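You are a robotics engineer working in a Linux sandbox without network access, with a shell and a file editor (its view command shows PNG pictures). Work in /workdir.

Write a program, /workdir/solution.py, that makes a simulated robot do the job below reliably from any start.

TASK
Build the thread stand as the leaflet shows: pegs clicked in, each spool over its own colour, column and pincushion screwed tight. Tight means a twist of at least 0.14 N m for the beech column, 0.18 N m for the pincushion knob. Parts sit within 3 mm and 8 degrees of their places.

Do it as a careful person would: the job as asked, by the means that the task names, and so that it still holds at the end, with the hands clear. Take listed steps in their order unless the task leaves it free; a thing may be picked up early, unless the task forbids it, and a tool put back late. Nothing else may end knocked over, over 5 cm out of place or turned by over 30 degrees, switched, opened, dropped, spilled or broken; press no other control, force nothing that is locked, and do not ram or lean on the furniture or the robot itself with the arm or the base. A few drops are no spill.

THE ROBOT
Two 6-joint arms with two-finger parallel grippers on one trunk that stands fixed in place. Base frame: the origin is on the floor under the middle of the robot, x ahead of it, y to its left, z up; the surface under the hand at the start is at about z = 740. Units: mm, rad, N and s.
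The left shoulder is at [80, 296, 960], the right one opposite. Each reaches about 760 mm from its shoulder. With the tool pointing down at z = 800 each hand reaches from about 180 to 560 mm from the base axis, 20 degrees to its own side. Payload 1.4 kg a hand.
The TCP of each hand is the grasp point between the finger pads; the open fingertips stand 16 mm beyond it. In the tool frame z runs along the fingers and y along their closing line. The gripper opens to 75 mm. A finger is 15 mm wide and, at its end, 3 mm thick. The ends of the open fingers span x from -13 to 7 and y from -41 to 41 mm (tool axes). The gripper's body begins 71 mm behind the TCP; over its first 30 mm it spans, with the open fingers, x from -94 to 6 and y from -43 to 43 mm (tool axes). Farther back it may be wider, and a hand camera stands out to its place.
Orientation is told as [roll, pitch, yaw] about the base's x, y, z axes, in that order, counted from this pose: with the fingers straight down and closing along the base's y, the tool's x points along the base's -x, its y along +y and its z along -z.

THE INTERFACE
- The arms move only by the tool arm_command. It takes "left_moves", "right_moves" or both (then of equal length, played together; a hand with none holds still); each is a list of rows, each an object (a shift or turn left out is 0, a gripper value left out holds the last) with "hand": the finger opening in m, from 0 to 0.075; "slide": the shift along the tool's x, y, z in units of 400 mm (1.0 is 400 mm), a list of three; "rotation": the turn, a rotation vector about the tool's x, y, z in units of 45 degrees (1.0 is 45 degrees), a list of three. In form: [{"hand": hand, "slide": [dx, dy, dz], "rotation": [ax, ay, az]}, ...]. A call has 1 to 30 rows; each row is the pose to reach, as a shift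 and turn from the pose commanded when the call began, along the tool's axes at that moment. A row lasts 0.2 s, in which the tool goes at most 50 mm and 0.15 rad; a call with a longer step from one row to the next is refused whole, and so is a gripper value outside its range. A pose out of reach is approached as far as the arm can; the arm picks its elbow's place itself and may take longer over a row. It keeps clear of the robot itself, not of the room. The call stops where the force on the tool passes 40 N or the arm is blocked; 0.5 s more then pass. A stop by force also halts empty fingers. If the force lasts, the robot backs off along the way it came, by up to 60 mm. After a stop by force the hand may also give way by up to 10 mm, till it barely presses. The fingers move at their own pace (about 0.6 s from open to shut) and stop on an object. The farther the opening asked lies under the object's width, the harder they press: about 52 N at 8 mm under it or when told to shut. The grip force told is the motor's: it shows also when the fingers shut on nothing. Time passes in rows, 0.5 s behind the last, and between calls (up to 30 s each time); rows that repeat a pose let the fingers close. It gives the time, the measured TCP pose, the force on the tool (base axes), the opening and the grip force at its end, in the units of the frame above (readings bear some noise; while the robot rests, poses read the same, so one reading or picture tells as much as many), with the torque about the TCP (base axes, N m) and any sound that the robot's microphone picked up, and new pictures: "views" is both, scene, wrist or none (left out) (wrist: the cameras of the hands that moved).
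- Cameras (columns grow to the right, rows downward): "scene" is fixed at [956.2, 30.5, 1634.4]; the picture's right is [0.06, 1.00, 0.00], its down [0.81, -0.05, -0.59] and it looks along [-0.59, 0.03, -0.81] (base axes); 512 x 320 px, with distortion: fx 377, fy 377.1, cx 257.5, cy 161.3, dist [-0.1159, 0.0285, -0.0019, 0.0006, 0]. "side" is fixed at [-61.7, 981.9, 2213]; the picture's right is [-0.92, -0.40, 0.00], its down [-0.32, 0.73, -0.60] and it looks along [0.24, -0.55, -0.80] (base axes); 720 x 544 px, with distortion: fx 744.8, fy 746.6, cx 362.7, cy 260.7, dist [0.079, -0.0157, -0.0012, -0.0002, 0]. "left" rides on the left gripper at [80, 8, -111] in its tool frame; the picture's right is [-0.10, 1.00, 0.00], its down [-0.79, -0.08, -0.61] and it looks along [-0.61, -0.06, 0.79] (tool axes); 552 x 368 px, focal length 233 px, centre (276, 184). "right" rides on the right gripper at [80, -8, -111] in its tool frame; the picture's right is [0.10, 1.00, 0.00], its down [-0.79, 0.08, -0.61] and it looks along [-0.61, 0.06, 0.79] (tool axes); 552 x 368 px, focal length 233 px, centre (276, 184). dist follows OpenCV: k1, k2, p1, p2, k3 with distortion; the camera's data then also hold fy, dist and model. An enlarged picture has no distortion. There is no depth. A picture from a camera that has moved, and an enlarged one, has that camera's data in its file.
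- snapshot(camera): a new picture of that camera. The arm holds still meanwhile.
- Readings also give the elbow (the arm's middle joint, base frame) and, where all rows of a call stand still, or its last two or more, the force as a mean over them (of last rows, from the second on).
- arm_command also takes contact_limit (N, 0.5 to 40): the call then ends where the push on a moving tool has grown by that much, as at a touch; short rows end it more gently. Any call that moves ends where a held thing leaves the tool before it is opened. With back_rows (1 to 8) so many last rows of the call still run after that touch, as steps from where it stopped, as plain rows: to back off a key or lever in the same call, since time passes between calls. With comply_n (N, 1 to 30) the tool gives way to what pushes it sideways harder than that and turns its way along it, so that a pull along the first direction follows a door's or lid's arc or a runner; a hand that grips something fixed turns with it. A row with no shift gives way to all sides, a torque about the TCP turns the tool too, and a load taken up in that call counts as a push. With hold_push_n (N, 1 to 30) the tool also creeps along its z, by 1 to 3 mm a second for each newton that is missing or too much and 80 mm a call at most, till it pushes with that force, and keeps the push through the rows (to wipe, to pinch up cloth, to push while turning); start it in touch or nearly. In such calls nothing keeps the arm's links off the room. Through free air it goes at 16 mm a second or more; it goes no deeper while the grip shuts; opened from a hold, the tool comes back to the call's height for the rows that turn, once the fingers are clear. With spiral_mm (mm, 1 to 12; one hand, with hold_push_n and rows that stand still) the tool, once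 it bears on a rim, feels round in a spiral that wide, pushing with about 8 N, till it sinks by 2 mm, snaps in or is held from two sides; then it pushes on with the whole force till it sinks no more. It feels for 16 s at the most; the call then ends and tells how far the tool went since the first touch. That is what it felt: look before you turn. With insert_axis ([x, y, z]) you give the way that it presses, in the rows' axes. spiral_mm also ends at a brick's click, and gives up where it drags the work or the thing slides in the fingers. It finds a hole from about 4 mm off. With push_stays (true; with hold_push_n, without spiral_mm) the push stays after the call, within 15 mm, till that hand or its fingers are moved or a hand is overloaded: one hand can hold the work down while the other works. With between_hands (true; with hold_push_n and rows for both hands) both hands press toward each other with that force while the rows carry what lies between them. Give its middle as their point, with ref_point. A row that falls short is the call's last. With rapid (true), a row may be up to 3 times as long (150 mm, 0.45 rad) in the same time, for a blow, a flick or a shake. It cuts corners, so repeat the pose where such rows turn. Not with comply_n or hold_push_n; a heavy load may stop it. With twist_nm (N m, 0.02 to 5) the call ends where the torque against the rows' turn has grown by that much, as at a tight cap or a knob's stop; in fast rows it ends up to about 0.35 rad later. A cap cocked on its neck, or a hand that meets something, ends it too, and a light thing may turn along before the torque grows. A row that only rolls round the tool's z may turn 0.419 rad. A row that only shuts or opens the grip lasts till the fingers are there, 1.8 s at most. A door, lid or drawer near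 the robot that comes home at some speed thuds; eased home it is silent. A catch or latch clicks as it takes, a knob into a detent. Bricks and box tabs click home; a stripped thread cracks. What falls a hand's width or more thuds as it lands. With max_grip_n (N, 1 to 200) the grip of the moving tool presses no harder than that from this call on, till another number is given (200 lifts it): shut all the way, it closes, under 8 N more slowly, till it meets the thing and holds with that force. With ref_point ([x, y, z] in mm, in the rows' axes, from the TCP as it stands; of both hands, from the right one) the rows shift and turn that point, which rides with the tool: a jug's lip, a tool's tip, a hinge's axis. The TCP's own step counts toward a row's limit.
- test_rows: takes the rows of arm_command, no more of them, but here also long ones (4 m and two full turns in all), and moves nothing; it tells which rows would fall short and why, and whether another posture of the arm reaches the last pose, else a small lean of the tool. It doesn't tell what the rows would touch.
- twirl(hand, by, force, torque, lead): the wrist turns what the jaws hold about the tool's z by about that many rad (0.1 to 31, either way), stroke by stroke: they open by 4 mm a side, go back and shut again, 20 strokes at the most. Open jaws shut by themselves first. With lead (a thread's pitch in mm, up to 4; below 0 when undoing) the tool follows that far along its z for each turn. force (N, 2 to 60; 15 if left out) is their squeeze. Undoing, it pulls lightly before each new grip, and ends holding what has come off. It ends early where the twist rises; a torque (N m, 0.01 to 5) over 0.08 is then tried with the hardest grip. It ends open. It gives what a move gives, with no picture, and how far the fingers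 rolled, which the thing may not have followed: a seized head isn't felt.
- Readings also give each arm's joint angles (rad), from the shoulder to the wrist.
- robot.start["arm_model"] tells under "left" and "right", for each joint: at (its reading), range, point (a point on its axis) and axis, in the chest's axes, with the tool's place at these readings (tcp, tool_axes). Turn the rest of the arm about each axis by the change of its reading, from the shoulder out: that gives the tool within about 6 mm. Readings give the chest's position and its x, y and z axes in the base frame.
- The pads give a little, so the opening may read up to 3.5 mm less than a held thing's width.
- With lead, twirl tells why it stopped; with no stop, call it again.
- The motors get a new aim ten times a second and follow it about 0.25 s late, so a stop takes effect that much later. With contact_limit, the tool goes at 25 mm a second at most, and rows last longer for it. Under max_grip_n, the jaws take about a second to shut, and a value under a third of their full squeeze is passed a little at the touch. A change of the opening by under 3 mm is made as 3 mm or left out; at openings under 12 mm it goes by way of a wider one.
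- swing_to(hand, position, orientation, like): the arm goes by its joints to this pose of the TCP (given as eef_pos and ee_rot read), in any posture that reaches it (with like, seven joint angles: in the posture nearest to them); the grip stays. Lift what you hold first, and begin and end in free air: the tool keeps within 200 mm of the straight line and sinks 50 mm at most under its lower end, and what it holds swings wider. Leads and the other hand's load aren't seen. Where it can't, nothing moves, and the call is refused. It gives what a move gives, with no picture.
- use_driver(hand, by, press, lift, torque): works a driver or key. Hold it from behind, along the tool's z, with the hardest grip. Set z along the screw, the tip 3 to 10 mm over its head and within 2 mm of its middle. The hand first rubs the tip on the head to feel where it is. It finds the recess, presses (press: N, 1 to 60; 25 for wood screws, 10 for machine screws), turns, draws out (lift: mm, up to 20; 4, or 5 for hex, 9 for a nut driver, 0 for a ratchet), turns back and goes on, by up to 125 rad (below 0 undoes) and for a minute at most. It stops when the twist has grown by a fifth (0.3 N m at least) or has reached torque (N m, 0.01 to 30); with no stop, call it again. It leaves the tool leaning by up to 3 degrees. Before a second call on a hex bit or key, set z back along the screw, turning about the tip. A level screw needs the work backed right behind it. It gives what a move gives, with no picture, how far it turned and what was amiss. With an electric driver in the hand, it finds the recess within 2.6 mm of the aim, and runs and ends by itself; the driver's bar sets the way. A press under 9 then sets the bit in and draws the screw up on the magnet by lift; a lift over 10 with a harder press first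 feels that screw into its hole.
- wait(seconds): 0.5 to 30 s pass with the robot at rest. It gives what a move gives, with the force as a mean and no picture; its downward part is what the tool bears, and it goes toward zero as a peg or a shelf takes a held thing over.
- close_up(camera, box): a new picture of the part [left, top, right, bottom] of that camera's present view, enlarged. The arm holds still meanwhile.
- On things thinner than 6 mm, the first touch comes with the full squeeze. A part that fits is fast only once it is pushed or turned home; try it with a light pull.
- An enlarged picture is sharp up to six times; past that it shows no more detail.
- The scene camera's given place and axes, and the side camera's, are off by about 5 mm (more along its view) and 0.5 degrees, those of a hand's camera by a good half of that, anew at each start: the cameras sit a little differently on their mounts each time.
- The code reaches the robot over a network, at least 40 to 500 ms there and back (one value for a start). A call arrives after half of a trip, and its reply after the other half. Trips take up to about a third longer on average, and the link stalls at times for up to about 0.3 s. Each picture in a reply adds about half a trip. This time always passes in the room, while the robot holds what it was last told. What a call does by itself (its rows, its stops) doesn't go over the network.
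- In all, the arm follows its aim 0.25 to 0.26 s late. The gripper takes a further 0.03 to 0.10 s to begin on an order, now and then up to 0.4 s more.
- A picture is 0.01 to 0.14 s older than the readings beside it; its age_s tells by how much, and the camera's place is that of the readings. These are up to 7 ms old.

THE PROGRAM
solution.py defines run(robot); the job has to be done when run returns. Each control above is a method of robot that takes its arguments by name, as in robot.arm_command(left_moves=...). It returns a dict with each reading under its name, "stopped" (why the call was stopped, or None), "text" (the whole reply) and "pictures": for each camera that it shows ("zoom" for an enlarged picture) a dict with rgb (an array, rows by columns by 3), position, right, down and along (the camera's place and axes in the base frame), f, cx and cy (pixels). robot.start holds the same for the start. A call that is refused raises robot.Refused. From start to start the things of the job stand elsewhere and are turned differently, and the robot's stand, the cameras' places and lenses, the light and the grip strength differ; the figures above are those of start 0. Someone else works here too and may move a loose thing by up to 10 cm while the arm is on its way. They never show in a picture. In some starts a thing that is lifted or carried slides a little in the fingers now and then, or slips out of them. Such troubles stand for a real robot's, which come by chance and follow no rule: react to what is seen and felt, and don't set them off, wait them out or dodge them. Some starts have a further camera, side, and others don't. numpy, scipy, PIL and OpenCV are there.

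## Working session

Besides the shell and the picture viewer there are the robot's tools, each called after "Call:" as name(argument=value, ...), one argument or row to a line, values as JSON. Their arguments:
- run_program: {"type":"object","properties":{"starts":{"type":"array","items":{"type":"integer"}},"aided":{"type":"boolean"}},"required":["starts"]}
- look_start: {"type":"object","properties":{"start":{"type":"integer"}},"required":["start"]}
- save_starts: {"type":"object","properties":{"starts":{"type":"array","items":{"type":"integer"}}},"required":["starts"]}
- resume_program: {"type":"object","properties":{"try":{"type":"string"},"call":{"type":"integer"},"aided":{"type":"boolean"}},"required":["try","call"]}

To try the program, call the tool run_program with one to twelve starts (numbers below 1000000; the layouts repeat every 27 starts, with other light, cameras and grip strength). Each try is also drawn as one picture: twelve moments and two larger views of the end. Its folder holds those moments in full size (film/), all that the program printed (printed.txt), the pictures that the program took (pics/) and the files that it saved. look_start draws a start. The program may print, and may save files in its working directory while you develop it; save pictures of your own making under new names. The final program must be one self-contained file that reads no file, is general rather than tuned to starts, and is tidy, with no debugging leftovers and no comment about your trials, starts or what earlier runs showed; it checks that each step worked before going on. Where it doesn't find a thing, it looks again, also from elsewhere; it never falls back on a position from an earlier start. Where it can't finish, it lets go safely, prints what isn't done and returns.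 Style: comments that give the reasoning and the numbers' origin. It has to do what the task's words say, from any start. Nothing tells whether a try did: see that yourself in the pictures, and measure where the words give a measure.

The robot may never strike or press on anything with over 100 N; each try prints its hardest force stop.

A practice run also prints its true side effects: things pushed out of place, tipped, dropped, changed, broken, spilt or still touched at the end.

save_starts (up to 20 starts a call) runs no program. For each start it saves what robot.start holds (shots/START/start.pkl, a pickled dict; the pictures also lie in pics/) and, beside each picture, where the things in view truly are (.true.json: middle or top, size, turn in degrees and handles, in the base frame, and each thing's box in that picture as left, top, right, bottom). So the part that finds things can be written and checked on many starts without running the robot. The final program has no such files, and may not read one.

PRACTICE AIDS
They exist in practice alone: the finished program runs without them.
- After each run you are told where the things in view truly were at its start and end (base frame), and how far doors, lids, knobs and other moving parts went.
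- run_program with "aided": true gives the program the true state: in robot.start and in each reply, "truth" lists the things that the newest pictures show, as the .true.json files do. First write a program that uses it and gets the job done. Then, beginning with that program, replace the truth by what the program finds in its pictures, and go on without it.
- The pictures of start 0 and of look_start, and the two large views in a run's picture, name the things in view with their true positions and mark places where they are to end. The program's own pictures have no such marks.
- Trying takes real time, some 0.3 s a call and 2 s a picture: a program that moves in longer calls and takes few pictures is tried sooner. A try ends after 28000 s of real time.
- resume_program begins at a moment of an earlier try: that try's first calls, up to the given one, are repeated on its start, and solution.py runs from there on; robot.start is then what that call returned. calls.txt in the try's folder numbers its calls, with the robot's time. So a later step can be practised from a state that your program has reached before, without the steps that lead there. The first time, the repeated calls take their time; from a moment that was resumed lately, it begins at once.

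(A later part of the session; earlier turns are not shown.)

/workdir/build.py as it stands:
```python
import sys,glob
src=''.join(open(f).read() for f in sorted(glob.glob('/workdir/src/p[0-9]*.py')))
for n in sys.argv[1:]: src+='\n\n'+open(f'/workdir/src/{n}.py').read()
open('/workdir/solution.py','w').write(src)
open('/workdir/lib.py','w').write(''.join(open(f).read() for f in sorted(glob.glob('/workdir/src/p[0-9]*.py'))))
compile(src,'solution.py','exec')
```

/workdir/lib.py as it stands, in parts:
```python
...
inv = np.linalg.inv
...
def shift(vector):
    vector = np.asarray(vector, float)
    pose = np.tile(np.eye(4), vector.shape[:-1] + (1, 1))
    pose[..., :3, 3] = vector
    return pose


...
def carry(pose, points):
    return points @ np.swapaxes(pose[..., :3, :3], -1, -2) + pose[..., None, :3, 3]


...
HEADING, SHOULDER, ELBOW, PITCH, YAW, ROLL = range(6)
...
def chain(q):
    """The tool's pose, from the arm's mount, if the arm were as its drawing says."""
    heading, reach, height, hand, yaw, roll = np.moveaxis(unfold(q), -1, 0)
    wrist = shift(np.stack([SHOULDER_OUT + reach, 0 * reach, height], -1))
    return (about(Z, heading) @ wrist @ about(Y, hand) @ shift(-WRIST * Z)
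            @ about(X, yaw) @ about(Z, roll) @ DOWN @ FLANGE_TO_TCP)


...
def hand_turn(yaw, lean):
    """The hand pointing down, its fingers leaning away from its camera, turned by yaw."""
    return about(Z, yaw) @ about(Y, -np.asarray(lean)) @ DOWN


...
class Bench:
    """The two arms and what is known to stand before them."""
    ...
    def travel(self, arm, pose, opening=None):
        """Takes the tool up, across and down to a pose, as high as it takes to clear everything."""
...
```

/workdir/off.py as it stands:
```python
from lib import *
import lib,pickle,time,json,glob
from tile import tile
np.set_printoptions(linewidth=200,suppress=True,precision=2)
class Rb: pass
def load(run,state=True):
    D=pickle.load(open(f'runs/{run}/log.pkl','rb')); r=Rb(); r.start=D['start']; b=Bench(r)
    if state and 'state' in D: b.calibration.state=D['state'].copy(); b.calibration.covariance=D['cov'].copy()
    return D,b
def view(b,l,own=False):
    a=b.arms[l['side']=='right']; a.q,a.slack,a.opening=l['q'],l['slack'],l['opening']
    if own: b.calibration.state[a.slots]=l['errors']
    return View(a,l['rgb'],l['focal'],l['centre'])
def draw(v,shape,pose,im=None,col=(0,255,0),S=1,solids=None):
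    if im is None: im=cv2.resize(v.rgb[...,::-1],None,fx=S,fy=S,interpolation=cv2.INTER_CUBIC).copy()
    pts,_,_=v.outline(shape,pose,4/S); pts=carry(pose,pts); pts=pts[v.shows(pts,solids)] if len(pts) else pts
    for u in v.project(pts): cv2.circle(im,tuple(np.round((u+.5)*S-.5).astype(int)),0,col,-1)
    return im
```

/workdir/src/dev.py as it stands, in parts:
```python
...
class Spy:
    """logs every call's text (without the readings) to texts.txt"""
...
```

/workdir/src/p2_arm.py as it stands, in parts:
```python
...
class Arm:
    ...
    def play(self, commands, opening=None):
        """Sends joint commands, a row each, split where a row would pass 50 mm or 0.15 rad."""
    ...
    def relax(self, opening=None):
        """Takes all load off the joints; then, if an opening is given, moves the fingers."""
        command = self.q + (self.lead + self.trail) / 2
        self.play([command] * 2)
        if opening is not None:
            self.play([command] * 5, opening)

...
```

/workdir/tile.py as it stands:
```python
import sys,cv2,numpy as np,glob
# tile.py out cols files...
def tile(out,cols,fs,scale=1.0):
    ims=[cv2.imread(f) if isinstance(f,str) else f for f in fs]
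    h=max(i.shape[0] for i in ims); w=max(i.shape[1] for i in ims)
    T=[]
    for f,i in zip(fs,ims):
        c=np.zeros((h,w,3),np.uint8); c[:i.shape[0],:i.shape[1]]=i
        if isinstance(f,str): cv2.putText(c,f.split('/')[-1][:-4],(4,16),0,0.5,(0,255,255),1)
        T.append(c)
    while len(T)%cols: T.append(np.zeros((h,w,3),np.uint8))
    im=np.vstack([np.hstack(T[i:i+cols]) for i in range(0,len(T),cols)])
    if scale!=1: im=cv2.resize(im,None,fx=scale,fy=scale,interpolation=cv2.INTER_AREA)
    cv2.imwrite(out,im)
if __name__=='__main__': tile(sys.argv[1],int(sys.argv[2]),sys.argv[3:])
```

```bash
cd /workdir; for s in 20 3; do grep -v truth runs/015_start$s/notes.txt | cut -c1-150; done; grep -i -E "click|thud|felt|spiral|sank" runs/015_start*/texts.txt | cut -c1-260 | head -20
cat > t3.py <<'E'
from off import *
ims=[]
for s in (12,20):
    D,b=load(f'015_start{s}')
    print([(i,l['tag']) for i,l in enumerate(D['log'])])
    ims+=[l['rgb'][...,::-1] for l in D['log'] if l['tag'] in('side','touch')][:4]+[l['rgb'][...,::-1] for l in D['log'] if l['tag'] in('held',)][1:3]
tile('v/p15.png',3,ims,0.9)
E
python3 t3.py
```

```text
pick peg sup 0.68 [ 3.27  1.97 -2.03] [ 0.11 -0.45 -5.1 ] now [409.51 220.51 746.97] cost 8.810883027990558e-05
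  at [-2.18  0.27 -3.49] [0.28 0.21 0.05]
  shut z 792.7 F [-2.5  0.  -0.2] M [-0.05 -0.06 -0.04] w 6.5 lag [ 2. -7. -6.  3.  4. -1.] [-2.29 -0.13 -3.26] [ 0.2   0.25 -0.01]
  lifted [-0.86  0.44  1.98] [ 0.1   0.08 -0.04] z 824.7 F [-1.   0.9 -5.5] M [-0.01 -0.12  0.01] w 6.5 lag [ -1. -34. -26.  19.  -0.  -1.]
  held sup 0.64 [-0.96 -0.31  2.29] [-0.07 -1.42 -0.  ] sd [0.58 0.13 1.45] [0.23 0.71 1.14] grasp [-2.86 -0.3  47.79]
  held sup 0.68 [ 1.05  0.19 -1.92] [-0.29  0.04 -0.01] sd [0.12 0.49 1.38] [0.58 0.23 1.14] grasp [-1.81 -0.1  45.87]
  base sup 0.66 cov 0.76 [-1.01 -0.69 -1.42] [ 0.01  0.01 -0.39] [466.57  21.5  759.85] 46.6
  held sup 0.63 [0.08 0.05 0.53] [ 0.36 -0.52  0.01] sd [0.11 0.47 1.4 ] [0.67 0.21 1.15] grasp [-1.73 -0.05 46.4 ]
  base sup 0.64 cov 0.69 [ 0.57 -0.32 -0.1 ] [-0.14  0.09  0.15] [467.9   22.54 759.89] 47.0
try (0, 0) calls 6 aim err [-0.55  1.15] h 6.9 end [-0.05 -1.08  2.72] F [-12.4   6.3   3.7] 
try (1, 0) calls 4 aim err [ 0.04 -0.14] h 6.2 end [ 1.79 -0.43  2.67] F [-7.   3.8  4.9] 
try (0, 1) calls 6 aim err [-0.5  -0.06] h 5.8 end [ 2.67 -0.72  2.69] F [-10.2   5.4   4.9] 
try (-1, 0) calls 6 aim err [-0.27 -0.21] h 5.7 end [-0.75  0.14  2.7 ] F [-10.9   7.6   3.9] 
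try (0, -1) calls 6 aim err [-3.21 -2.42] h 7.5 end [-2.25  2.99  1.29] F [-9.2  4.7  2.8] 
try (2, 0) calls 6 aim err [-2.73  0.16] h 1.8 end [-0.5   1.5   0.44] F [-4.1  1.9  4.4] 
try (0, 2) calls 6 aim err [0.22 0.36] h 1.0 end [-0.2   1.85  0.24] F [-5.8  2.7  4.3] 
try (-2, 0) calls 6 aim err [ 0.13 -1.49] h 0.8 end [-1.06  0.95  0.05] F [-3.7  1.8  3.6] 
try (0, -2) calls 6 aim err [-1.47 -1.82] h 0.8 end [-0.85  0.67 -0.07] F [-6.3  4.3  4.4] 
try (1.5, 1.5) calls 6 aim err [-1.03  1.16] h 1.0 end [ 0.12  1.56 -0.14] F [-10.5   6.2   4.6] 
try (-1.5, -1.5) calls 6 aim err [ 0.1 -2.6] h 0.8 end [-1.09  0.66 -0.27] F [-7.   6.6  3.9] 
try (-1.5, 1.5) calls 1 aim err [ 0.23 -0.13] h 1.2 end [-1.53  1.97 -0.09] F [-11.3   7.1   3.1] 
try (1.5, -1.5) calls 6 aim err [-1.87 -0.44] h 0.6 end [-0.36  0.09 -0.21] F [-5.   3.2  4.2] 
try (3, 0) calls 6 aim err [-2.05  0.82] h 1.0 end [ 0.6  1.2 -0. ] F [-4.4  1.6  6. ] 
try (0, 3) calls 6 aim err [-0.04  1.32] h 1.2 end [0.02 1.74 0.17] F [-1.7 -0.6  4.8] 
try (-3, 0) calls 6 aim err [-0.21 -2.17] h 1.0 end [-1.99  1.61  0.21] F [-4.2  0.8  3.9] 
try (0, -3) calls 6 aim err [-1.78 -2.82] h 0.9 end [-0.71  0.4  -0.3 ] F [-7.   3.6  5.4] 
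spiral from [0.21 1.17 0.13]
  -> [-0.87  0.67 -7.09] [-0.9 -1.   2.1] clock: 338.2 
  back [ 0.08  0.87 -6.15] 6.6
spiral from [-1.47  0.61 -6.05]
  -> [-0.61 -0.47 -9.06] [ 4.1 -4.  13.1] clock: 373.3 
  back [-1.06  1.33 -6.47] 6.6
spiral from [-1.63  1.   -4.62]
  -> [ 0.77  3.11 -9.17] [ 0.9 -4.4 12.8] clock: 409.0 
  back [-0.89  0.23 -0.68] 6.6
  base sup 0.62 cov 0.66 [-0.77  0.52  3.94] [2.22 1.53 0.26] [467.13  23.06 763.84] 47.3
  held sup 0.71 [ 0.01  0.05 -0.46] [-0.07 -0.08 -0.  ] sd [0.1  0.46 1.39] [0.56 0.26 1.15] grasp [-1.72  0.   45.93]
final [ -2.25   1.11 -10.68]
push 3 [  0.13   0.26 -10.72] z 811.3 F [ 12.5 -10.   -1.9] M [-0.02  0.17 -0.12] w 6.6 lag [  5. -39.   5. -12.   7.  17.] False
push 6 [ -1.41  -0.11 -11.63] z 810.4 F [-9.7  8.5  4.4] M [-0.11 -0.03  0.09] w 6.6 lag [ -5.  50. -10.  -6.  -5. -16.] False
push 10 [ -0.22  -0.48 -11.47] z 810.5 F [ 6.7 -4.   4.2] M [-0.04  0.18 -0.14] w 6.6 lag [  6.  -2.  21. -39. -19.  15.] False
push 14 [ -2.11  -0.85 -12.57] z 809.4 F [-8.9  7.8 13.2] M [-0.15 -0.06  0.08] w 6.6 lag [ -5.  83.  23. -50. -35. -17.] False
push 18 [ -1.15  -1.   -12.34] z 809.7 F [ 5.3 -4.2 10.5] M [ 0.    0.15 -0.13] w 6.6 lag [  6.  38.  44. -75. -51.  12.] False
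push 22 [ -2.58  -0.78 -13.38] z 808.6 F [-5.5  4.2 20.7] M [-0.29 -0.1   0.1 ] w 6.6 lag [ -4. 128.  37. -78. -67. -17.] False
push 26 [ -1.78  -0.61 -13.14] z 808.9 F [ 5.  -4.5 18.1] M [ 0.04  0.03 -0.11] w 6.6 lag [   6.   76.   70. -116.  -83.   16.] False
push 30 [ -4.42   0.82 -24.39] z 797.6 F [-0.6  0.7 26.7] M [-0.1  -0.16  0.03] w 6.6 lag [  -5.  138.   69. -113. -103.  -13.] False
relaxed [ -2.81   1.2  -21.76] z 800.2 F [ 0.4  0.7 -1.6] M [ 0.03 -0.16 -0.02] w 6.6 lag [ -1. -16.  -6.   5.  -6.  -0.]
  held sup 0.66 [-3.29  0.02 -4.88] [-0.67 -0.44 -0.03] sd [0.17 0.65 1.99] [0.88 0.22 1.15] grasp [-5.    0.02 41.05]
  base sup 0.61 cov 0.62 [-2.11 -0.48 -4.32] [0.22 0.41 0.03] [468.13  25.68 759.89] 47.9
  base sup 0.66 cov 0.80 [0.66 1.41 0.45] [ 0.13 -0.01  0.19] [469.16  27.07 760.12] 48.1
pick peg sup 0.50 [-2.45  2.51 -2.84] [ 0.64  0.53 -0.32] now [396.41 233.6  746.95] cost 0.00018478347251906085
  at [-1.8   0.15 -0.5 ] [0.18 0.44 0.28]
  shut z 796.3 F [ 2.3 -0.8 -0.1] M [-0.03  0.04 -0.03] w 6.9 lag [ 0. -0. -1. -2.  2. -2.] [-1.71 -0.03  0.34] [0.17 0.37 0.38]
  lifted [-2.39  0.37 -1.5 ] [ 0.1   0.47 -0.04] z 824.8 F [ 0.  -0.4 -5.1] M [-0.04 -0.16 -0.02] w 6.9 lag [  0. -33. -17.  15.   2.  -0.]
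  held sup 0.52 [-0.55 -0.63  1.62] [ 0.65  2.72 -0.02] sd [0.49 0.14 1.45] [0.4  0.8  1.14] grasp [-2.23 -0.43 50.11]
  held sup 0.65 [-1.23 -0.    1.24] [-0.19 -3.28 -0.01] sd [0.14 0.64 1.46] [0.66 0.26 1.14] grasp [-3.45 -0.43 51.35]
  base sup 0.74 cov 0.87 [-2.34 -1.42 -0.2 ] [ 0.04  0.08 -0.19] [498.5    8.47 760.1 ] 28.0
  held sup 0.68 [ 1.66  0.16 -1.54] [ 0.14 -0.68  0.  ] sd [0.11 0.48 1.31] [0.59 0.23 1.15] grasp [-1.79 -0.27 49.81]
  base sup 0.73 cov 0.84 [-0.85  1.44 -0.23] [ 0.37  0.23 -0.02] [495.78   3.82 760.02] 27.1
try (0, 0) calls 6 aim err [-1.84 -1.88] h 10.9 end [0.35 1.79 2.31] F [-1.8  2.   3.5] 
try (1, 0) calls 6 aim err [1.59 1.32] h 8.3 end [ 6.44 -6.07  2.15] F [-6.6  7.2  3.6] 
try (0, 1) calls 6 aim err [-0.87  2.09] h 9.3 end [ 2.48 -2.45  1.74] F [-4.7  5.4  5.2] 
try (-1, 0) calls 6 aim err [1.41 1.29] h 9.2 end [-2.74  0.68  1.55] F [-12.1  11.5   1.4] 
try (0, -1) calls 6 aim err [-3.49 -0.09] h 8.0 end [-2.09  0.93  2.  ] F [ 1.1 -0.2  4.1] 
try (2, 0) calls 6 aim err [-0.85 -0.08] h 5.5 end [ 0.18 -0.41  1.  ] F [-11.6  10.8   2.4] 
try (0, 2) calls 6 aim err [ 4.71 -0.34] h 7.0 end [ 3.91 -1.75  2.12] F [ 3.4 -2.4  5.6] 
try (-2, 0) calls 6 aim err [-0.06 -1.37] h 6.2 end [-2.06  0.22  0.72] F [-2.9  3.1  4.7] 
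try (0, -2) calls 6 aim err [-1.59 -0.58] h 10.3 end [-2.04  0.07  0.29] F [-9.4  9.3  3.2] 
try (1.5, 1.5) calls 6 aim err [ 5.46 -0.29] h 6.2 end [ 7.43 -3.41  2.09] F [-12.3   9.9   2.8] 
try (-1.5, -1.5) calls 6 aim err [-2.32 -2.14] h 13.8 end [-1.74  1.18  1.32] F [-10.   10.    1.6] 
try (-1.5, 1.5) calls 3 aim err [-0.24  0.02] h 9.0 end [ 2.32 -1.37  2.01] F [-9.   9.7  4.1] 
try (1.5, -1.5) calls 6 aim err [-2.65 -0.18] h 8.1 end [-1.37  1.04  1.64] F [-3.5  3.7  2.7] 
try (3, 0) calls 6 aim err [1.6  0.17] h 6.4 end [ 5.58 -2.27  1.7 ] F [-12.7  12.4   2.8] 
try (0, 3) calls 6 aim err [1.17 1.33] h 6.9 end [0.69 0.55 1.79] F [-1.8  3.   3.5] 
try (-3, 0) calls 6 aim err [-1.37 -0.44] h 8.9 end [ 0.45 -2.86  1.86] F [-5.4  5.5  5.2] 
try (0, -3) calls 6 aim err [-3.13  0.06] h 6.9 end [-2.67 -0.49  1.71] F [-5.7  7.2  4.5] 
spiral from [2.16 0.47 2.17]
  -> [2.53 0.19 1.03] [ 0.8 -0.2 10.9] clock: 286.4 
  back [ 3.64 -3.24 11.11] 6.9
spiral from [-2.99  1.49  2.23]
  -> [-0.94  1.97  1.31] [ 9.  -8.3 13. ] clock: 315.7 
  back [ 1.69 -2.86  4.54] 6.9
spiral from [-5.63  3.51  1.94]
  -> [-5.99  0.29  1.14] [ 5.3 -3.2 11. ] clock: 345.6 
  back [ 2.17 -1.59  5.55] 6.9
  base sup 0.72 cov 0.84 [0.49 0.08 1.46] [-0.02  0.09  0.05] [493.56  -0.99 760.48] 26.6
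  held sup 0.70 [-1.    0.58 -0.73] [-0.15 -0.57 -0.01] sd [0.1  0.48 1.35] [0.57 0.19 1.15] grasp [-2.79  0.31 49.08]
final [ 2.99 -1.79  1.39]
final [ 4.09 -3.44  1.04]
final [ 4.81 -3.71  1.27]
final [-1.5   1.59  0.35]
push 3 [-2.14  1.42  0.89] z 822.7 F [-9.8 10.   3.6] M [-0.1   0.04 -0.05] w 6.9 lag [ -7.  48. -14.   4.   9.  13.] False
push 6 [-2.82  1.05  0.4 ] z 822.2 F [-2.9  1.7  8.4] M [0.11 0.09 0.05] w 6.9 lag [ 11.  64.  -1. -48. -34. -14.] False
push 10 [-2.86  0.69 -0.53] z 821.3 F [-7.1  6.9 11.6] M [0.06 0.19 0.06] w 6.9 lag [ -7.  85.  11. -61. -11.  -2.] False
push 14 [-2.72  0.96 -1.39] z 820.4 F [-1.9 -1.2 15.2] M [0.   0.2  0.05] w 6.9 lag [ 11.  81.  30. -73. -24. -14.] False
push 18 [ -2.39  -0.34 -13.68] z 808.2 F [ 3.7 -2.  18.6] M [-0.01  0.22  0.1 ] w 6.9 lag [ -5. 101.  44. -78. -39. -14.] False
push 22 [ -2.18  -0.61 -14.49] z 807.3 F [ 6.  -6.6 19.1] M [ 0.26  0.17 -0.04] w 6.9 lag [ 13.  97.  62. -93. -70.  -0.] False
push 26 [ -3.61   0.83 -18.72] z 803.1 F [-3.9  0.5 26.6] M [0.17 0.12 0.07] w 6.9 lag [ 13. 177.  37. -66. -64. -14.] False
push 30 [ -3.76   1.1  -31.97] z 789.9 F [-3.8  2.1 28.9] M [-0.21  0.02  0.08] w 6.9 lag [  13.  172.   67. -117.  -75.  -11.] False
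relaxed [ -1.18  -0.15 -25.44] z 796.4 F [ 2.4 -2.3  3.9] M [0.08 0.03 0.04] w 6.9 lag [-1. 15. -3. -2. -5. -1.]
  held sup 0.41 [-6.27  0.21 -4.96] [-1.09 -2.32 -0.08] sd [0.22 0.94 2.48] [1.09 0.28 1.15] grasp [-9.06  0.52 44.12]
  base sup 0.72 cov 0.80 [-1.15 -0.7  -1.25] [ 0.02  0.39 -0.07] [495.88   3.79 759.81] 27.3
  base sup 0.74 cov 0.88 [-0.62  0.82 -0.89] [ 0.25  0.21 -0.1 ] [503.99  15.81 759.64] 28.6
runs/015_start20/texts.txt:174 479.7 arm_command [2] t=338.2 stopped in row 2 (left hand): it sank and bears again, or is held from two sides; the commanded pose is now the measured one | the left tool went since the first touch: [0.2, -0.8, -7.0] | heard: sna
[(0, 'base'), (1, 'base'), (2, 'base'), (3, 'base'), (4, 'pick'), (5, 'pick2'), (6, 'held'), (7, 'side'), (8, 'side'), (9, 'held'), (10, 'base'), (11, 'held'), (12, 'base'), (13, 'touch'), (14, 'touch'), (15, 'touch'), (16, 'base'), (17, 'held'), (18, 'held'), (19, 'base'), (20, 'base')]
[(0, 'base'), (1, 'base'), (2, 'base'), (3, 'base'), (4, 'pick'), (5, 'pick2'), (6, 'held'), (7, 'side'), (8, 'side'), (9, 'held'), (10, 'base'), (11, 'held'), (12, 'base'), (13, 'touch'), (14, 'touch'), (15, 'touch'), (16, 'base'), (17, 'held'), (18, 'held'), (19, 'base'), (20, 'base')]
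```

View /workdir/v/p15.png

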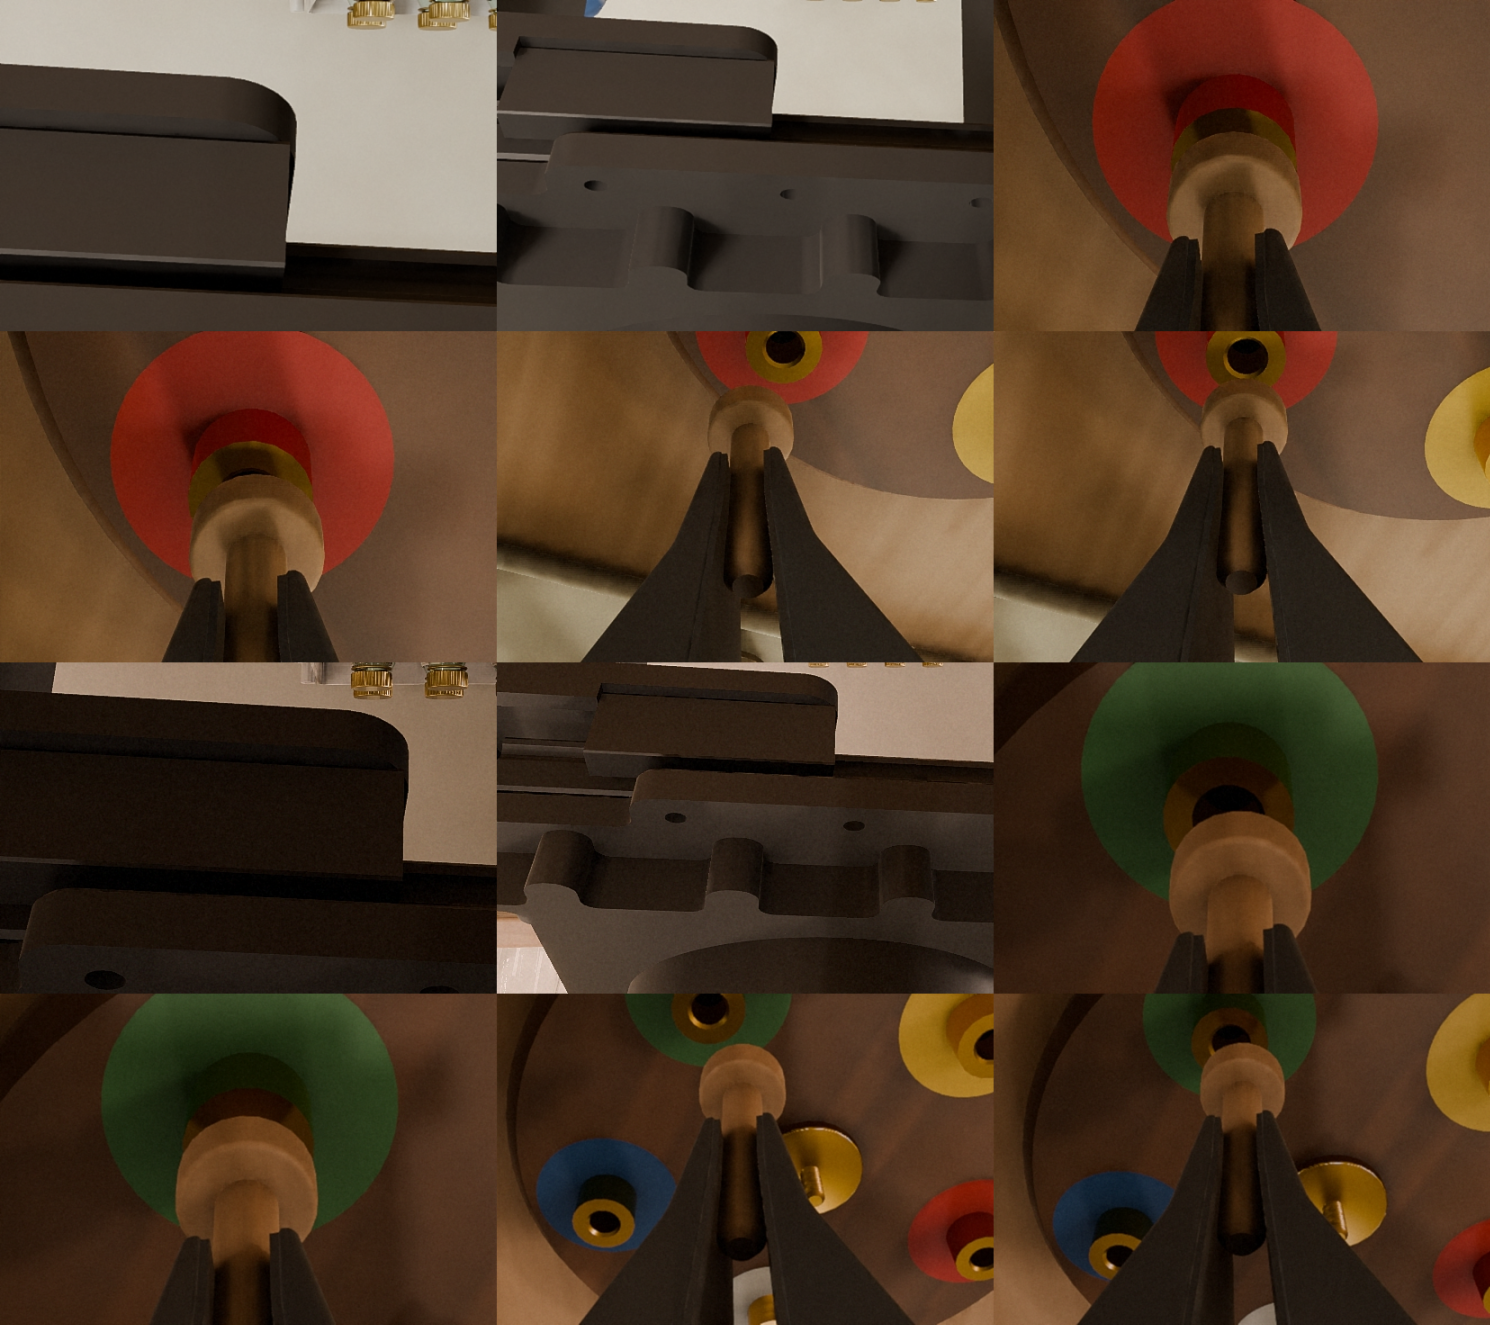

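```bash
cd /workdir && cut -c1-420 runs/015_start20/texts.txt | sed -n '174p;179p'; grep -h "t=286.4" runs/015_start3/texts.txt | cut -c1-400
cat > src/x_tmp.py <<'E'
def run(robot):
    robot = Spy(robot); b = Bench(robot); arm = b.arms[0]; R = []
    b.travel(arm, shift([400, 60, 850]) @ hand_turn(-0.6, 0), 75)
    arm.relax()
    def rec(tag, j):
        p = robot.close_up(camera='left', box=[276 - 69, 20, 276 + 69, 112])['pictures']['zoom']
        R.append(dict(tag=tag, j=j, q=arm.q.copy(), c=arm.command.copy(), r={k: v for k, v in robot.last.items() if k.startswith('left')}, g=cv2.cvtColor(np.asarray(p['rgb']), cv2.COLOR_RGB2GRAY), f=p['f'], cx=p['cx'], cy=p['cy']))
    def go(j, d, tag):
        c = arm.command.copy(); c[j] += d * 1e-3; arm.play([c] * 2); rec(tag, j)
    rec('start', 0)
    for j, step, n in ((PITCH, 5, 9), (YAW, 5, 8), (SHOULDER, 9, 7), (HEADING, 3, 8)):
        for d in [1] * n + [-1] * (2 * n) + [1] * n: go(j, d * step, 'ramp')
    for j in (PITCH, YAW):
        for A in (30, 36, 42, 50, 60):
            for sign in (1, 1, -1, -1):
                c = arm.command.copy(); c[j] = arm.q[j]; p = c.copy(); p[j] += sign * A * 1e-3; arm.play([c, p, c, c]); rec(f'pulse{sign*A}', j)
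    pickle.dump(dict(R=R, lens=arm.lens, mount=arm.mount), open('log.pkl', 'wb'))
E
python3 build.py dev x_tmp
```

```text
174 479.7 arm_command [2] t=338.2 stopped in row 2 (left hand): it sank and bears again, or is held from two sides; the commanded pose is now the measured one | the left tool went since the first touch: [0.2, -0.8, -7.0] | heard: snap | stopped in row 2 (left hand): it sank and bears again, or is held from two sides; the commanded pose is now the measured one
179 493.3 arm_command [3] t=346.6 None | 
177 394.9 arm_command [2] t=286.4 None | the left tool went since the first touch: [-0.1, -0.1, 0.0]
```

Call:
run_program(
  starts=[13,5],
)

```text
start 13: the program ran to its end; ended at 245 s after 341 calls; force stops 0; side effects: none; picture: runs/016_start13/film.png
truly, at the start (base frame, mm): thread stand base middle [395.0, 20.0, 760.0], turned 78.0 degrees; cotton spool middle [452.0, -228.0, 764.0], turned -98.0 degrees; cotton spool middle [456.0, -173.0, 764.0], turned 80.0 degrees; cotton spool middle [469.0, -294.0, 764.0], turned 173.0 degrees; cotton spool middle [336.0, -289.0, 764.0], turned 141.0 degrees; cotton spool middle [400.0, -317.0, 764.0], turned -61.0 degrees; bobbin shelf middle [566.0, 255.0, 757.0], turned -65.0 degrees; pink bobbin middle [399.0, -191.0, 750.0], turned -5.0 degrees; pink bobbin middle [556.0, -343.0, 750.0], turned 34.0 degrees; pink bobbin middle [395.0, -235.0, 750.0], turned -45.0 degrees; beech column middle [570.0, 386.0, 796.0], turned -85.0 degrees; spool peg middle [371.0, 374.0, 780.0], turned -85.0 degrees; spool peg middle [378.0, 289.0, 780.0], turned -85.0 degrees; spool peg middle [385.0, 205.0, 780.0], turned -85.0 degrees; spool peg middle [454.0, 341.0, 780.0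], turned -85.0 degrees; spool peg middle [461.0, 251.0, 780.0], turned -85.0 degrees
truly, at the end (base frame, mm): thread stand base middle [395.0, 20.0, 760.0], turned 78.0 degrees; cotton spool middle [452.0, -228.0, 764.0], turned -98.0 degrees; cotton spool middle [456.0, -173.0, 764.0], turned 80.0 degrees; cotton spool middle [469.0, -294.0, 764.0], turned 173.0 degrees; cotton spool middle [336.0, -289.0, 764.0], turned 141.0 degrees; cotton spool middle [400.0, -317.0, 764.0], turned -61.0 degrees; bobbin shelf middle [566.0, 255.0, 757.0], turned -65.0 degrees; pink bobbin middle [399.0, -191.0, 750.0], turned -5.0 degrees; pink bobbin middle [556.0, -343.0, 750.0], turned 34.0 degrees; pink bobbin middle [395.0, -235.0, 750.0], turned -45.0 degrees; beech column middle [570.0, 386.0, 796.0], turned -85.0 degrees; spool peg middle [371.0, 374.0, 780.0], turned -85.0 degrees; spool peg middle [378.0, 289.0, 780.0], turned -85.0 degrees; spool peg middle [385.0, 205.0, 780.0], turned -85.0 degrees; spool peg middle [454.0, 341.0, 780.0], turned -85.0 degrees; spool peg middle [461.0, 251.0, 780.0], turned -85.0 degrees

start 5: the program ran to its end; ended at 282 s after 340 calls; force stops 0; side effects: none; picture: runs/016_start5/film.png
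truly, at the start (base frame, mm): thread stand base middle [422.0, 17.0, 760.0], turned 168.0 degrees; cotton spool middle [547.0, -296.0, 764.0], turned 139.0 degrees; cotton spool middle [405.0, -127.0, 760.0], turned 122.0 degrees; cotton spool middle [439.0, -379.0, 764.0], turned -35.0 degrees; cotton spool middle [591.0, -361.0, 764.0], turned 129.0 degrees; cotton spool middle [390.0, -310.0, 764.0], turned -77.0 degrees; bobbin shelf middle [596.0, 273.0, 757.0], turned -69.0 degrees; pink bobbin middle [623.0, -52.0, 746.0], turned -4.0 degrees; pink bobbin middle [498.0, -281.0, 750.0], turned -67.0 degrees; pink bobbin middle [532.0, -240.0, 750.0], turned 113.0 degrees; beech column middle [610.0, 403.0, 796.0], turned -89.0 degrees; spool peg middle [410.0, 405.0, 780.0], turned -89.0 degrees; spool peg middle [411.0, 320.0, 780.0], turned -89.0 degrees; spool peg middle [412.0, 235.0, 780.0], turned -89.0 degrees; spool peg middle [490.0, 366.0, 780.0], turned -89.0 degrees; spool peg middle [491.0, 276.0, 780.0], turned -89.0 degrees
truly, at the end (base frame, mm): thread stand base middle [422.0, 17.0, 760.0], turned 168.0 degrees; cotton spool middle [547.0, -296.0, 764.0], turned 139.0 degrees; cotton spool middle [405.0, -127.0, 760.0], turned 122.0 degrees; cotton spool middle [439.0, -379.0, 764.0], turned -35.0 degrees; cotton spool middle [591.0, -361.0, 764.0], turned 129.0 degrees; cotton spool middle [390.0, -310.0, 764.0], turned -77.0 degrees; bobbin shelf middle [596.0, 273.0, 757.0], turned -69.0 degrees; pink bobbin middle [623.0, -52.0, 746.0], turned -4.0 degrees; pink bobbin middle [498.0, -281.0, 750.0], turned -67.0 degrees; pink bobbin middle [532.0, -240.0, 750.0], turned 113.0 degrees; beech column middle [610.0, 403.0, 796.0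], turned -89.0 degrees; spool peg middle [410.0, 405.0, 780.0], turned -89.0 degrees; spool peg middle [411.0, 320.0, 780.0], turned -89.0 degrees; spool peg middle [412.0, 235.0, 780.0], turned -89.0 degrees; spool peg middle [490.0, 366.0, 780.0], turned -89.0 degrees; spool peg middle [491.0, 276.0, 780.0], turned -89.0 degrees
```

```bash
cd /workdir; cat > t4.py <<'E'
from off import *
import sys
for s in sys.argv[1:]:
    D=pickle.load(open(f'runs/{s}/log.pkl','rb')); R=D['R']
    def sh(a,b):
        w=cv2.createHanningWindow(a.shape[::-1],cv2.CV_32F)
        A,B=[cv2.GaussianBlur(x.astype(np.float32),(0,0),1.2) for x in (a,b)]
        d,_=cv2.phaseCorrelate(A.copy(),B.copy(),w)
        M=np.array([[1,0,d[0]],[0,1,d[1]]],np.float32)
        try: _,M=cv2.findTransformECC(A,B,M,cv2.MOTION_AFFINE,(3,60,1e-6),None,1)
        except cv2.error: pass
        c=np.array([275.5,183.5,1]); return M@c-c[:2]
    def pred(r,q0,q1):
        C0,C1=[D['mount']@chain(q)@D['lens'] for q in (q0,q1)]
        ray=C0[:3,:3]@np.r_[(np.array([276,184])-(r['cx'],r['cy']))/r['f'],1]; P=C0[:3,3]+ray*(752-C0[2,3])/ray[2]
        l=carry(inv(C1),P[None])[0]; return l[:2]/l[2]*r['f']+(r['cx'],r['cy'])-(276,184)
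    last=None; out=[]
    for a,b in zip(R,R[1:]):
        j=b['j']; key=(b['tag'][:4],j)
        if key!=last:
            if out: print(' '.join(out))
            out=[f'\n{s} {key}']; q0=a['q'][j]; t=0; last=key
        e=pred(a,a['q'],a['q']+1e-3*np.eye(6)[j]); d=sh(a['g'],b['g']); dt=d@e/(e@e); t+=dt
        out.append(f"{(b['c'][j]-q0)*1e3:.0f}:{(b['q'][j]-q0)*1e3:.1f}/{t:.1f}" if key[0]=='ramp' else f"{b['tag'][5:]}:{(b['q'][j]-a['q'][j])*1e3:.1f}/{dt:.1f}")
    print(' '.join(out))
E
python3 t4.py 016_start13 016_start5
```

```text
016_start13 ('ramp', 3) 5:0.0/-0.0 10:1.1/-0.0 15:0.2/-0.0 20:5.0/1.9 25:5.0/1.9 30:7.8/4.4 35:12.1/9.5 40:19.2/15.2 45:23.8/19.9 40:28.1/23.5 35:27.6/23.5 30:25.4/23.5 25:25.1/23.5 20:24.1/23.5 15:22.1/23.5 10:23.4/23.5 5:22.5/23.5 -0:16.8/20.0 -5:18.1/20.0 -10:5.6/8.3 -15:5.6/8.3 -20:-4.3/-2.1 -25:-6.2/-3.2 -30:-5.8/-3.2 -35:-13.1/-10.8 -40:-23.0/-21.3 -45:-23.7/-21.3 -40:-23.7/-21.3 -35:-25.5/-24.4 -30:-26.8/-24.4 -25:-25.1/-24.4 -20:-25.0/-24.4 -15:-23.2/-24.4 -10:-24.9/-24.4 -5:-23.0/-24.4 -0:-19.4/-23.5

016_start13 ('ramp', 4) 7:0.0/-0.0 12:1.9/0.0 17:2.8/0.6 22:2.9/0.6 27:9.9/7.7 32:9.9/7.7 37:22.8/20.3 42:21.9/20.4 37:21.9/20.4 32:22.7/20.4 27:20.9/20.4 22:21.0/20.4 17:19.0/20.4 12:18.9/20.4 7:16.9/20.4 2:16.9/20.4 -3:16.9/20.4 -8:11.9/16.3 -13:2.9/6.2 -18:2.9/6.1 -23:-7.1/-4.1 -28:-7.1/-4.3 -33:-16.1/-13.8 -38:-18.1/-13.8 -33:-18.1/-13.9 -28:-16.2/-13.9 -23:-16.1/-13.9 -18:-14.2/-13.8 -13:-14.2/-13.9 -8:-14.1/-13.8 -3:-12.3/-13.7 2:-12.3/-13.7

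016_start13 ('ramp', 1) 9:-0.1/0.0 18:0.3/0.0 27:1.6/0.0 36:7.6/6.4 45:14.6/14.4 54:26.3/26.7 63:40.5/40.7 54:40.7/40.7 45:40.5/40.7 36:40.4/40.7 27:38.9/41.8 18:38.7/41.8 9:38.3/41.8 -0:38.3/41.8 -9:31.2/34.7 -18:22.7/25.9 -27:14.1/17.3 -36:2.2/5.8 -45:-6.9/-3.6 -54:-17.4/-14.6 -63:-32.2/-29.1 -54:-31.9/-29.0 -45:-31.0/-29.0 -36:-30.6/-29.0 -27:-30.5/-29.0 -18:-29.8/-29.0 -9:-29.3/-29.0 -0:-28.5/-29.0

016_start13 ('ramp', 0) 5:0.7/0.0 8:1.6/0.0 11:4.6/3.5 14:6.5/5.1 17:8.0/7.2 20:10.8/10.0 23:12.5/12.2 26:17.3/17.4 23:17.0/17.4 20:16.2/17.4 17:15.5/17.4 14:13.3/17.4 11:12.6/17.4 8:12.0/17.4 5:11.9/17.4 2:11.7/17.4 -1:6.0/11.6 -4:3.9/9.4 -7:1.7/7.1 -10:-1.5/4.2 -13:-6.0/-0.8 -16:-7.3/-1.7 -19:-9.9/-4.8 -22:-14.8/-10.3 -19:-14.4/-10.3 -16:-13.7/-10.3 -13:-12.7/-10.3 -10:-11.1/-10.3 -7:-11.7/-8.9 -4:-8.9/-8.9 -1:-8.8/-8.9 2:-6.0/-6.2

016_start13 ('puls', 3) 30:2.9/5.7 30:0.2/-0.0 -30:-1.9/-1.2 -30:-1.5/-1.6 36:-0.2/-0.0 36:2.5/1.6 -36:-1.9/-0.7 -36:-2.0/-1.7 42:4.6/3.0 42:6.4/5.9 -42:-2.0/-2.2 -42:-5.3/-4.4 50:9.9/12.0 50:11.2/11.5 -50:-3.8/-6.6 -50:-6.1/-5.3 60:11.8/14.4 60:12.5/11.0 -60:-6.7/-9.0 -60:-12.2/-14.4

016_start13 ('puls', 4) 30:-2.0/1.3 30:2.0/1.7 -30:-0.1/0.1 -30:-1.9/0.0 36:4.0/2.7 36:2.9/2.8 -36:-3.0/-2.6 -36:-1.9/-2.5 42:3.7/3.4 42:1.2/3.0 -42:-3.1/-6.3 -42:-5.9/-4.3 50:11.0/12.0 50:10.0/10.3 -50:-8.8/-10.9 -50:-8.2/-9.0 60:9.0/12.9 60:12.1/11.6 -60:-12.0/-16.6 -60:-12.1/-11.7

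016_start5 ('ramp', 3) 5:0.0/0.0 10:1.6/0.0 15:1.8/0.0 20:4.7/1.5 25:4.9/1.5 30:4.9/1.7 35:18.8/13.3 40:23.9/18.2 45:27.7/21.0 40:27.7/21.6 35:27.7/21.6 30:27.2/21.6 25:27.0/21.6 20:25.0/21.6 15:25.0/21.6 10:24.1/21.6 5:24.1/21.6 0:16.6/16.8 -5:6.6/6.7 -10:4.5/6.6 -15:4.5/6.6 -20:-2.2/0.9 -25:-5.8/-3.1 -30:-9.4/-6.5 -35:-16.4/-11.9 -40:-21.4/-16.7 -45:-26.2/-21.9 -40:-26.2/-22.6 -35:-26.4/-23.1 -30:-26.2/-23.1 -25:-24.8/-23.1 -20:-26.2/-23.1 -15:-23.5/-23.1 -10:-23.9/-23.1 -5:-21.2/-21.4 0:-21.0/-21.4

016_start5 ('ramp', 4) 7:2.0/0.2 12:1.9/0.3 17:3.8/0.3 22:3.9/0.3 27:9.0/5.6 32:15.9/11.6 37:15.9/11.6 42:22.8/17.5 37:22.8/17.6 32:22.8/17.6 27:21.0/17.6 22:18.9/17.6 17:19.0/17.6 12:16.9/17.9 7:16.9/17.9 2:15.9/17.9 -3:16.0/17.9 -8:8.8/10.0 -13:7.0/9.8 -18:-1.1/1.1 -23:-1.2/1.0 -28:-11.0/-7.6 -33:-11.0/-7.7 -38:-19.1/-15.6 -33:-19.1/-15.6 -28:-17.3/-15.6 -23:-17.3/-15.6 -18:-17.1/-15.6 -13:-16.2/-15.6 -8:-16.1/-15.6 -3:-14.2/-15.6 2:-14.0/-15.6

016_start5 ('ramp', 1) 10:0.5/-0.0 19:1.7/0.0 28:1.8/0.0 37:8.3/15.8 46:19.2/18.7 55:26.8/25.5 64:29.8/27.7 55:29.1/27.7 46:28.5/27.7 37:27.9/27.7 28:27.3/27.7 19:26.7/27.8 10:26.3/28.9 1:26.2/28.8 -8:25.4/28.8 -17:20.1/23.4 -26:12.0/16.3 -35:5.8/10.7 -44:-0.5/2.6 -53:-8.4/-3.6 -62:-25.7/-20.7 -53:-25.6/-20.7 -44:-25.4/-20.7 -35:-24.0/-20.7 -26:-24.1/-20.7 -17:-23.9/-20.7 -8:-23.3/-20.7 1:-22.8/-20.7

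016_start5 ('ramp', 0) 2:2.0/0.0 5:3.0/0.0 8:3.6/0.0 11:3.9/0.0 14:4.0/0.0 17:7.7/2.3 20:9.6/4.1 23:12.4/5.7 20:12.0/5.7 17:11.8/5.7 14:11.2/5.7 11:9.8/5.8 8:8.4/5.7 5:6.9/5.8 2:6.5/5.8 -1:5.7/5.8 -4:5.3/5.7 -7:3.3/4.5 -10:1.7/3.3 -13:-2.9/-0.4 -16:-5.0/-1.7 -19:-6.3/-2.8 -22:-10.5/-5.9 -25:-11.9/-7.0 -22:-11.7/-7.0 -19:-11.2/-7.0 -16:-10.9/-7.0 -13:-10.5/-7.0 -10:-8.6/-7.0 -7:-7.2/-7.0 -4:-5.4/-7.0 -1:-5.2/-7.0

016_start5 ('puls', 3) 30:3.3/4.4 30:0.0/0.1 -30:-3.0/-3.4 -30:0.2/1.1 36:7.6/7.8 36:2.6/2.2 -36:-6.2/-5.6 -36:-0.5/-0.1 42:7.4/8.2 42:8.8/9.3 -42:-7.3/-9.5 -42:-9.9/-8.5 50:7.9/9.8 50:7.7/4.8 -50:-11.5/-13.0 -50:-7.8/-6.5 60:14.8/16.1 60:10.2/10.8 -60:-17.7/-21.5 -60:-14.6/-14.0

016_start5 ('puls', 4) 30:-2.0/1.2 30:0.3/0.1 -30:-0.3/-0.0 -30:-0.0/-0.1 36:-0.0/0.3 36:3.0/3.2 -36:-1.0/-2.4 -36:-2.0/-1.0 42:5.0/5.6 42:2.0/2.8 -42:-3.2/-4.7 -42:-1.9/-2.1 50:7.0/9.1 50:7.0/6.4 -50:-7.0/-9.4 -50:-6.9/-6.2 60:10.2/13.6 60:13.7/12.3 -60:-10.0/-13.8 -60:-11.0/-10.3
```

```bash
cd /workdir && cat > t5.py <<'E'
from off import *
D=pickle.load(open('runs/016_start5/log.pkl','rb')); R=D['R']
np.set_printoptions(precision=3)
for r in [r for r in R if r['j']==4 and r['tag']=='ramp'][7:17]+[r for r in R if r['j']==1 and r['tag']=='ramp'][6:13]:
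    x=r['r']; print(r['j'],x['left_eef_pos'],x['left_ee_rot'],x['left_joint angles'],x['left_elbow'],x['left_moment'],(r['q']*1e3).round(1))
E
python3 t5.py
```

```text
4 [402.8, 61.6, 845.3] [0.023, -0.007, -0.607] [0.616, 0.822, 0.0, 1.203, 1.11, 1.593, 0.009] [233.8, 176.9, 1140.1] [-0.15, -0.03, -0.01] [-615.9  822.5 1203.1 1109.3   23.     8.9]
4 [402.4, 61.3, 845.3] [0.023, -0.007, -0.609] [0.616, 0.822, 0.0, 1.203, 1.11, 1.593, 0.009] [233.8, 176.9, 1140.1] [-0.19, 0.01, -0.03] [-617.1  822.3 1203.6 1109.3   22.9    8.2]
4 [402.4, 61.3, 845.3] [0.023, -0.007, -0.609] [0.616, 0.822, 0.0, 1.203, 1.11, 1.593, 0.009] [233.8, 176.9, 1140.1] [-0.1, -0.02, -0.01] [-617.1  822.3 1203.6 1109.3   22.9    8.2]
4 [402.5, 61.3, 845.3] [0.021, -0.007, -0.609] [0.616, 0.822, 0.0, 1.203, 1.11, 1.592, 0.009] [233.8, 176.9, 1140.1] [-0.07, 0.0, -0.01] [-616.3  822.4 1203.3 1109.3   21.1    7.6]
4 [402.6, 61.3, 845.3] [0.019, -0.007, -0.607] [0.616, 0.822, 0.0, 1.203, 1.11, 1.59, 0.007] [233.8, 176.9, 1140.1] [-0.02, -0.08, -0.02] [-615.3  822.5 1203.1 1109.3   19.1    8.1]
4 [402.4, 60.9, 845.8] [0.019, -0.007, -0.609] [0.616, 0.822, 0.0, 1.203, 1.11, 1.59, 0.009] [233.8, 176.9, 1140.1] [-0.03, -0.05, -0.01] [-616.4  821.8 1202.5 1110.3   19.1    7.6]
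4 [401.7, 62.0, 845.6] [0.017, -0.001, -0.608] [0.614, 0.822, 0.0, 1.203, 1.115, 1.588, 0.007] [233.8, 176.9, 1140.1] [0.01, -0.12, 0.03] [-614.5  822.8 1202.4 1115.1   17.     6.6]
4 [401.7, 61.8, 845.7] [0.017, -0.001, -0.608] [0.614, 0.822, 0.0, 1.203, 1.115, 1.588, 0.007] [233.8, 176.9, 1140.1] [0.01, -0.1, -0.05] [-614.8  822.9 1201.9 1115.3   17.     6.8]
4 [401.7, 61.7, 845.7] [0.016, -0.003, -0.608] [0.614, 0.822, 0.0, 1.203, 1.114, 1.587, 0.007] [233.8, 176.9, 1140.1] [0.06, -0.09, 0.04] [-614.6  822.1 1202.9 1113.7   16.     6.7]
4 [401.4, 61.5, 846.0] [0.016, -0.001, -0.608] [0.616, 0.822, 0.0, 1.203, 1.115, 1.587, 0.009] [233.8, 176.9, 1140.1] [0.03, -0.09, 0.01] [-615.5  822.3 1201.9 1115.9   16.1    7.7]
1 [395.5, 59.6, 833.9] [-0.014, 0.028, -0.607] [0.614, 0.852, 0.0, 1.204, 1.114, 1.557, 0.009] [238.9, 173.9, 1134.0] [-0.08, 0.07, 0.03] [-615.1  851.7 1203.7 1114.   -14.2    8.2]
1 [395.3, 59.8, 834.1] [-0.014, 0.028, -0.607] [0.614, 0.852, 0.0, 1.204, 1.115, 1.557, 0.009] [238.9, 173.9, 1134.0] [-0.12, 0.0, -0.03] [-615.   851.  1204.2 1114.6  -14.2    8.2]
1 [395.4, 59.7, 834.4] [-0.014, 0.028, -0.607] [0.614, 0.85, 0.0, 1.204, 1.115, 1.557, 0.009] [238.2, 173.9, 1134.1] [-0.08, 0.0, 0.0] [-615.1  850.4 1203.9 1115.   -14.2    8.2]
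1 [395.4, 59.6, 834.8] [-0.014, 0.028, -0.607] [0.616, 0.85, 0.0, 1.204, 1.115, 1.557, 0.009] [238.2, 173.9, 1134.1] [-0.13, 0.04, -0.02] [-615.4  849.8 1203.5 1115.8  -14.1    8.4]
1 [395.6, 59.6, 835.0] [-0.012, 0.026, -0.607] [0.616, 0.85, 0.0, 1.203, 1.115, 1.557, 0.009] [238.2, 173.9, 1134.1] [-0.13, 0.06, -0.01] [-615.7  849.2 1203.3 1115.1  -12.4    8.7]
1 [395.5, 59.2, 835.3] [-0.012, 0.026, -0.609] [0.616, 0.848, 0.0, 1.203, 1.115, 1.559, 0.009] [238.2, 173.9, 1134.1] [-0.12, 0.07, 0.01] [-616.8  848.6 1203.1 1115.5  -12.1    8. ]
1 [395.5, 59.7, 835.4] [-0.013, 0.026, -0.607] [0.616, 0.848, 0.0, 1.203, 1.117, 1.557, 0.009] [238.2, 174.0, 1135.0] [-0.13, 0.01, 0.01] [-615.4  848.2 1203.4 1116.2  -13.2    8.4]
```

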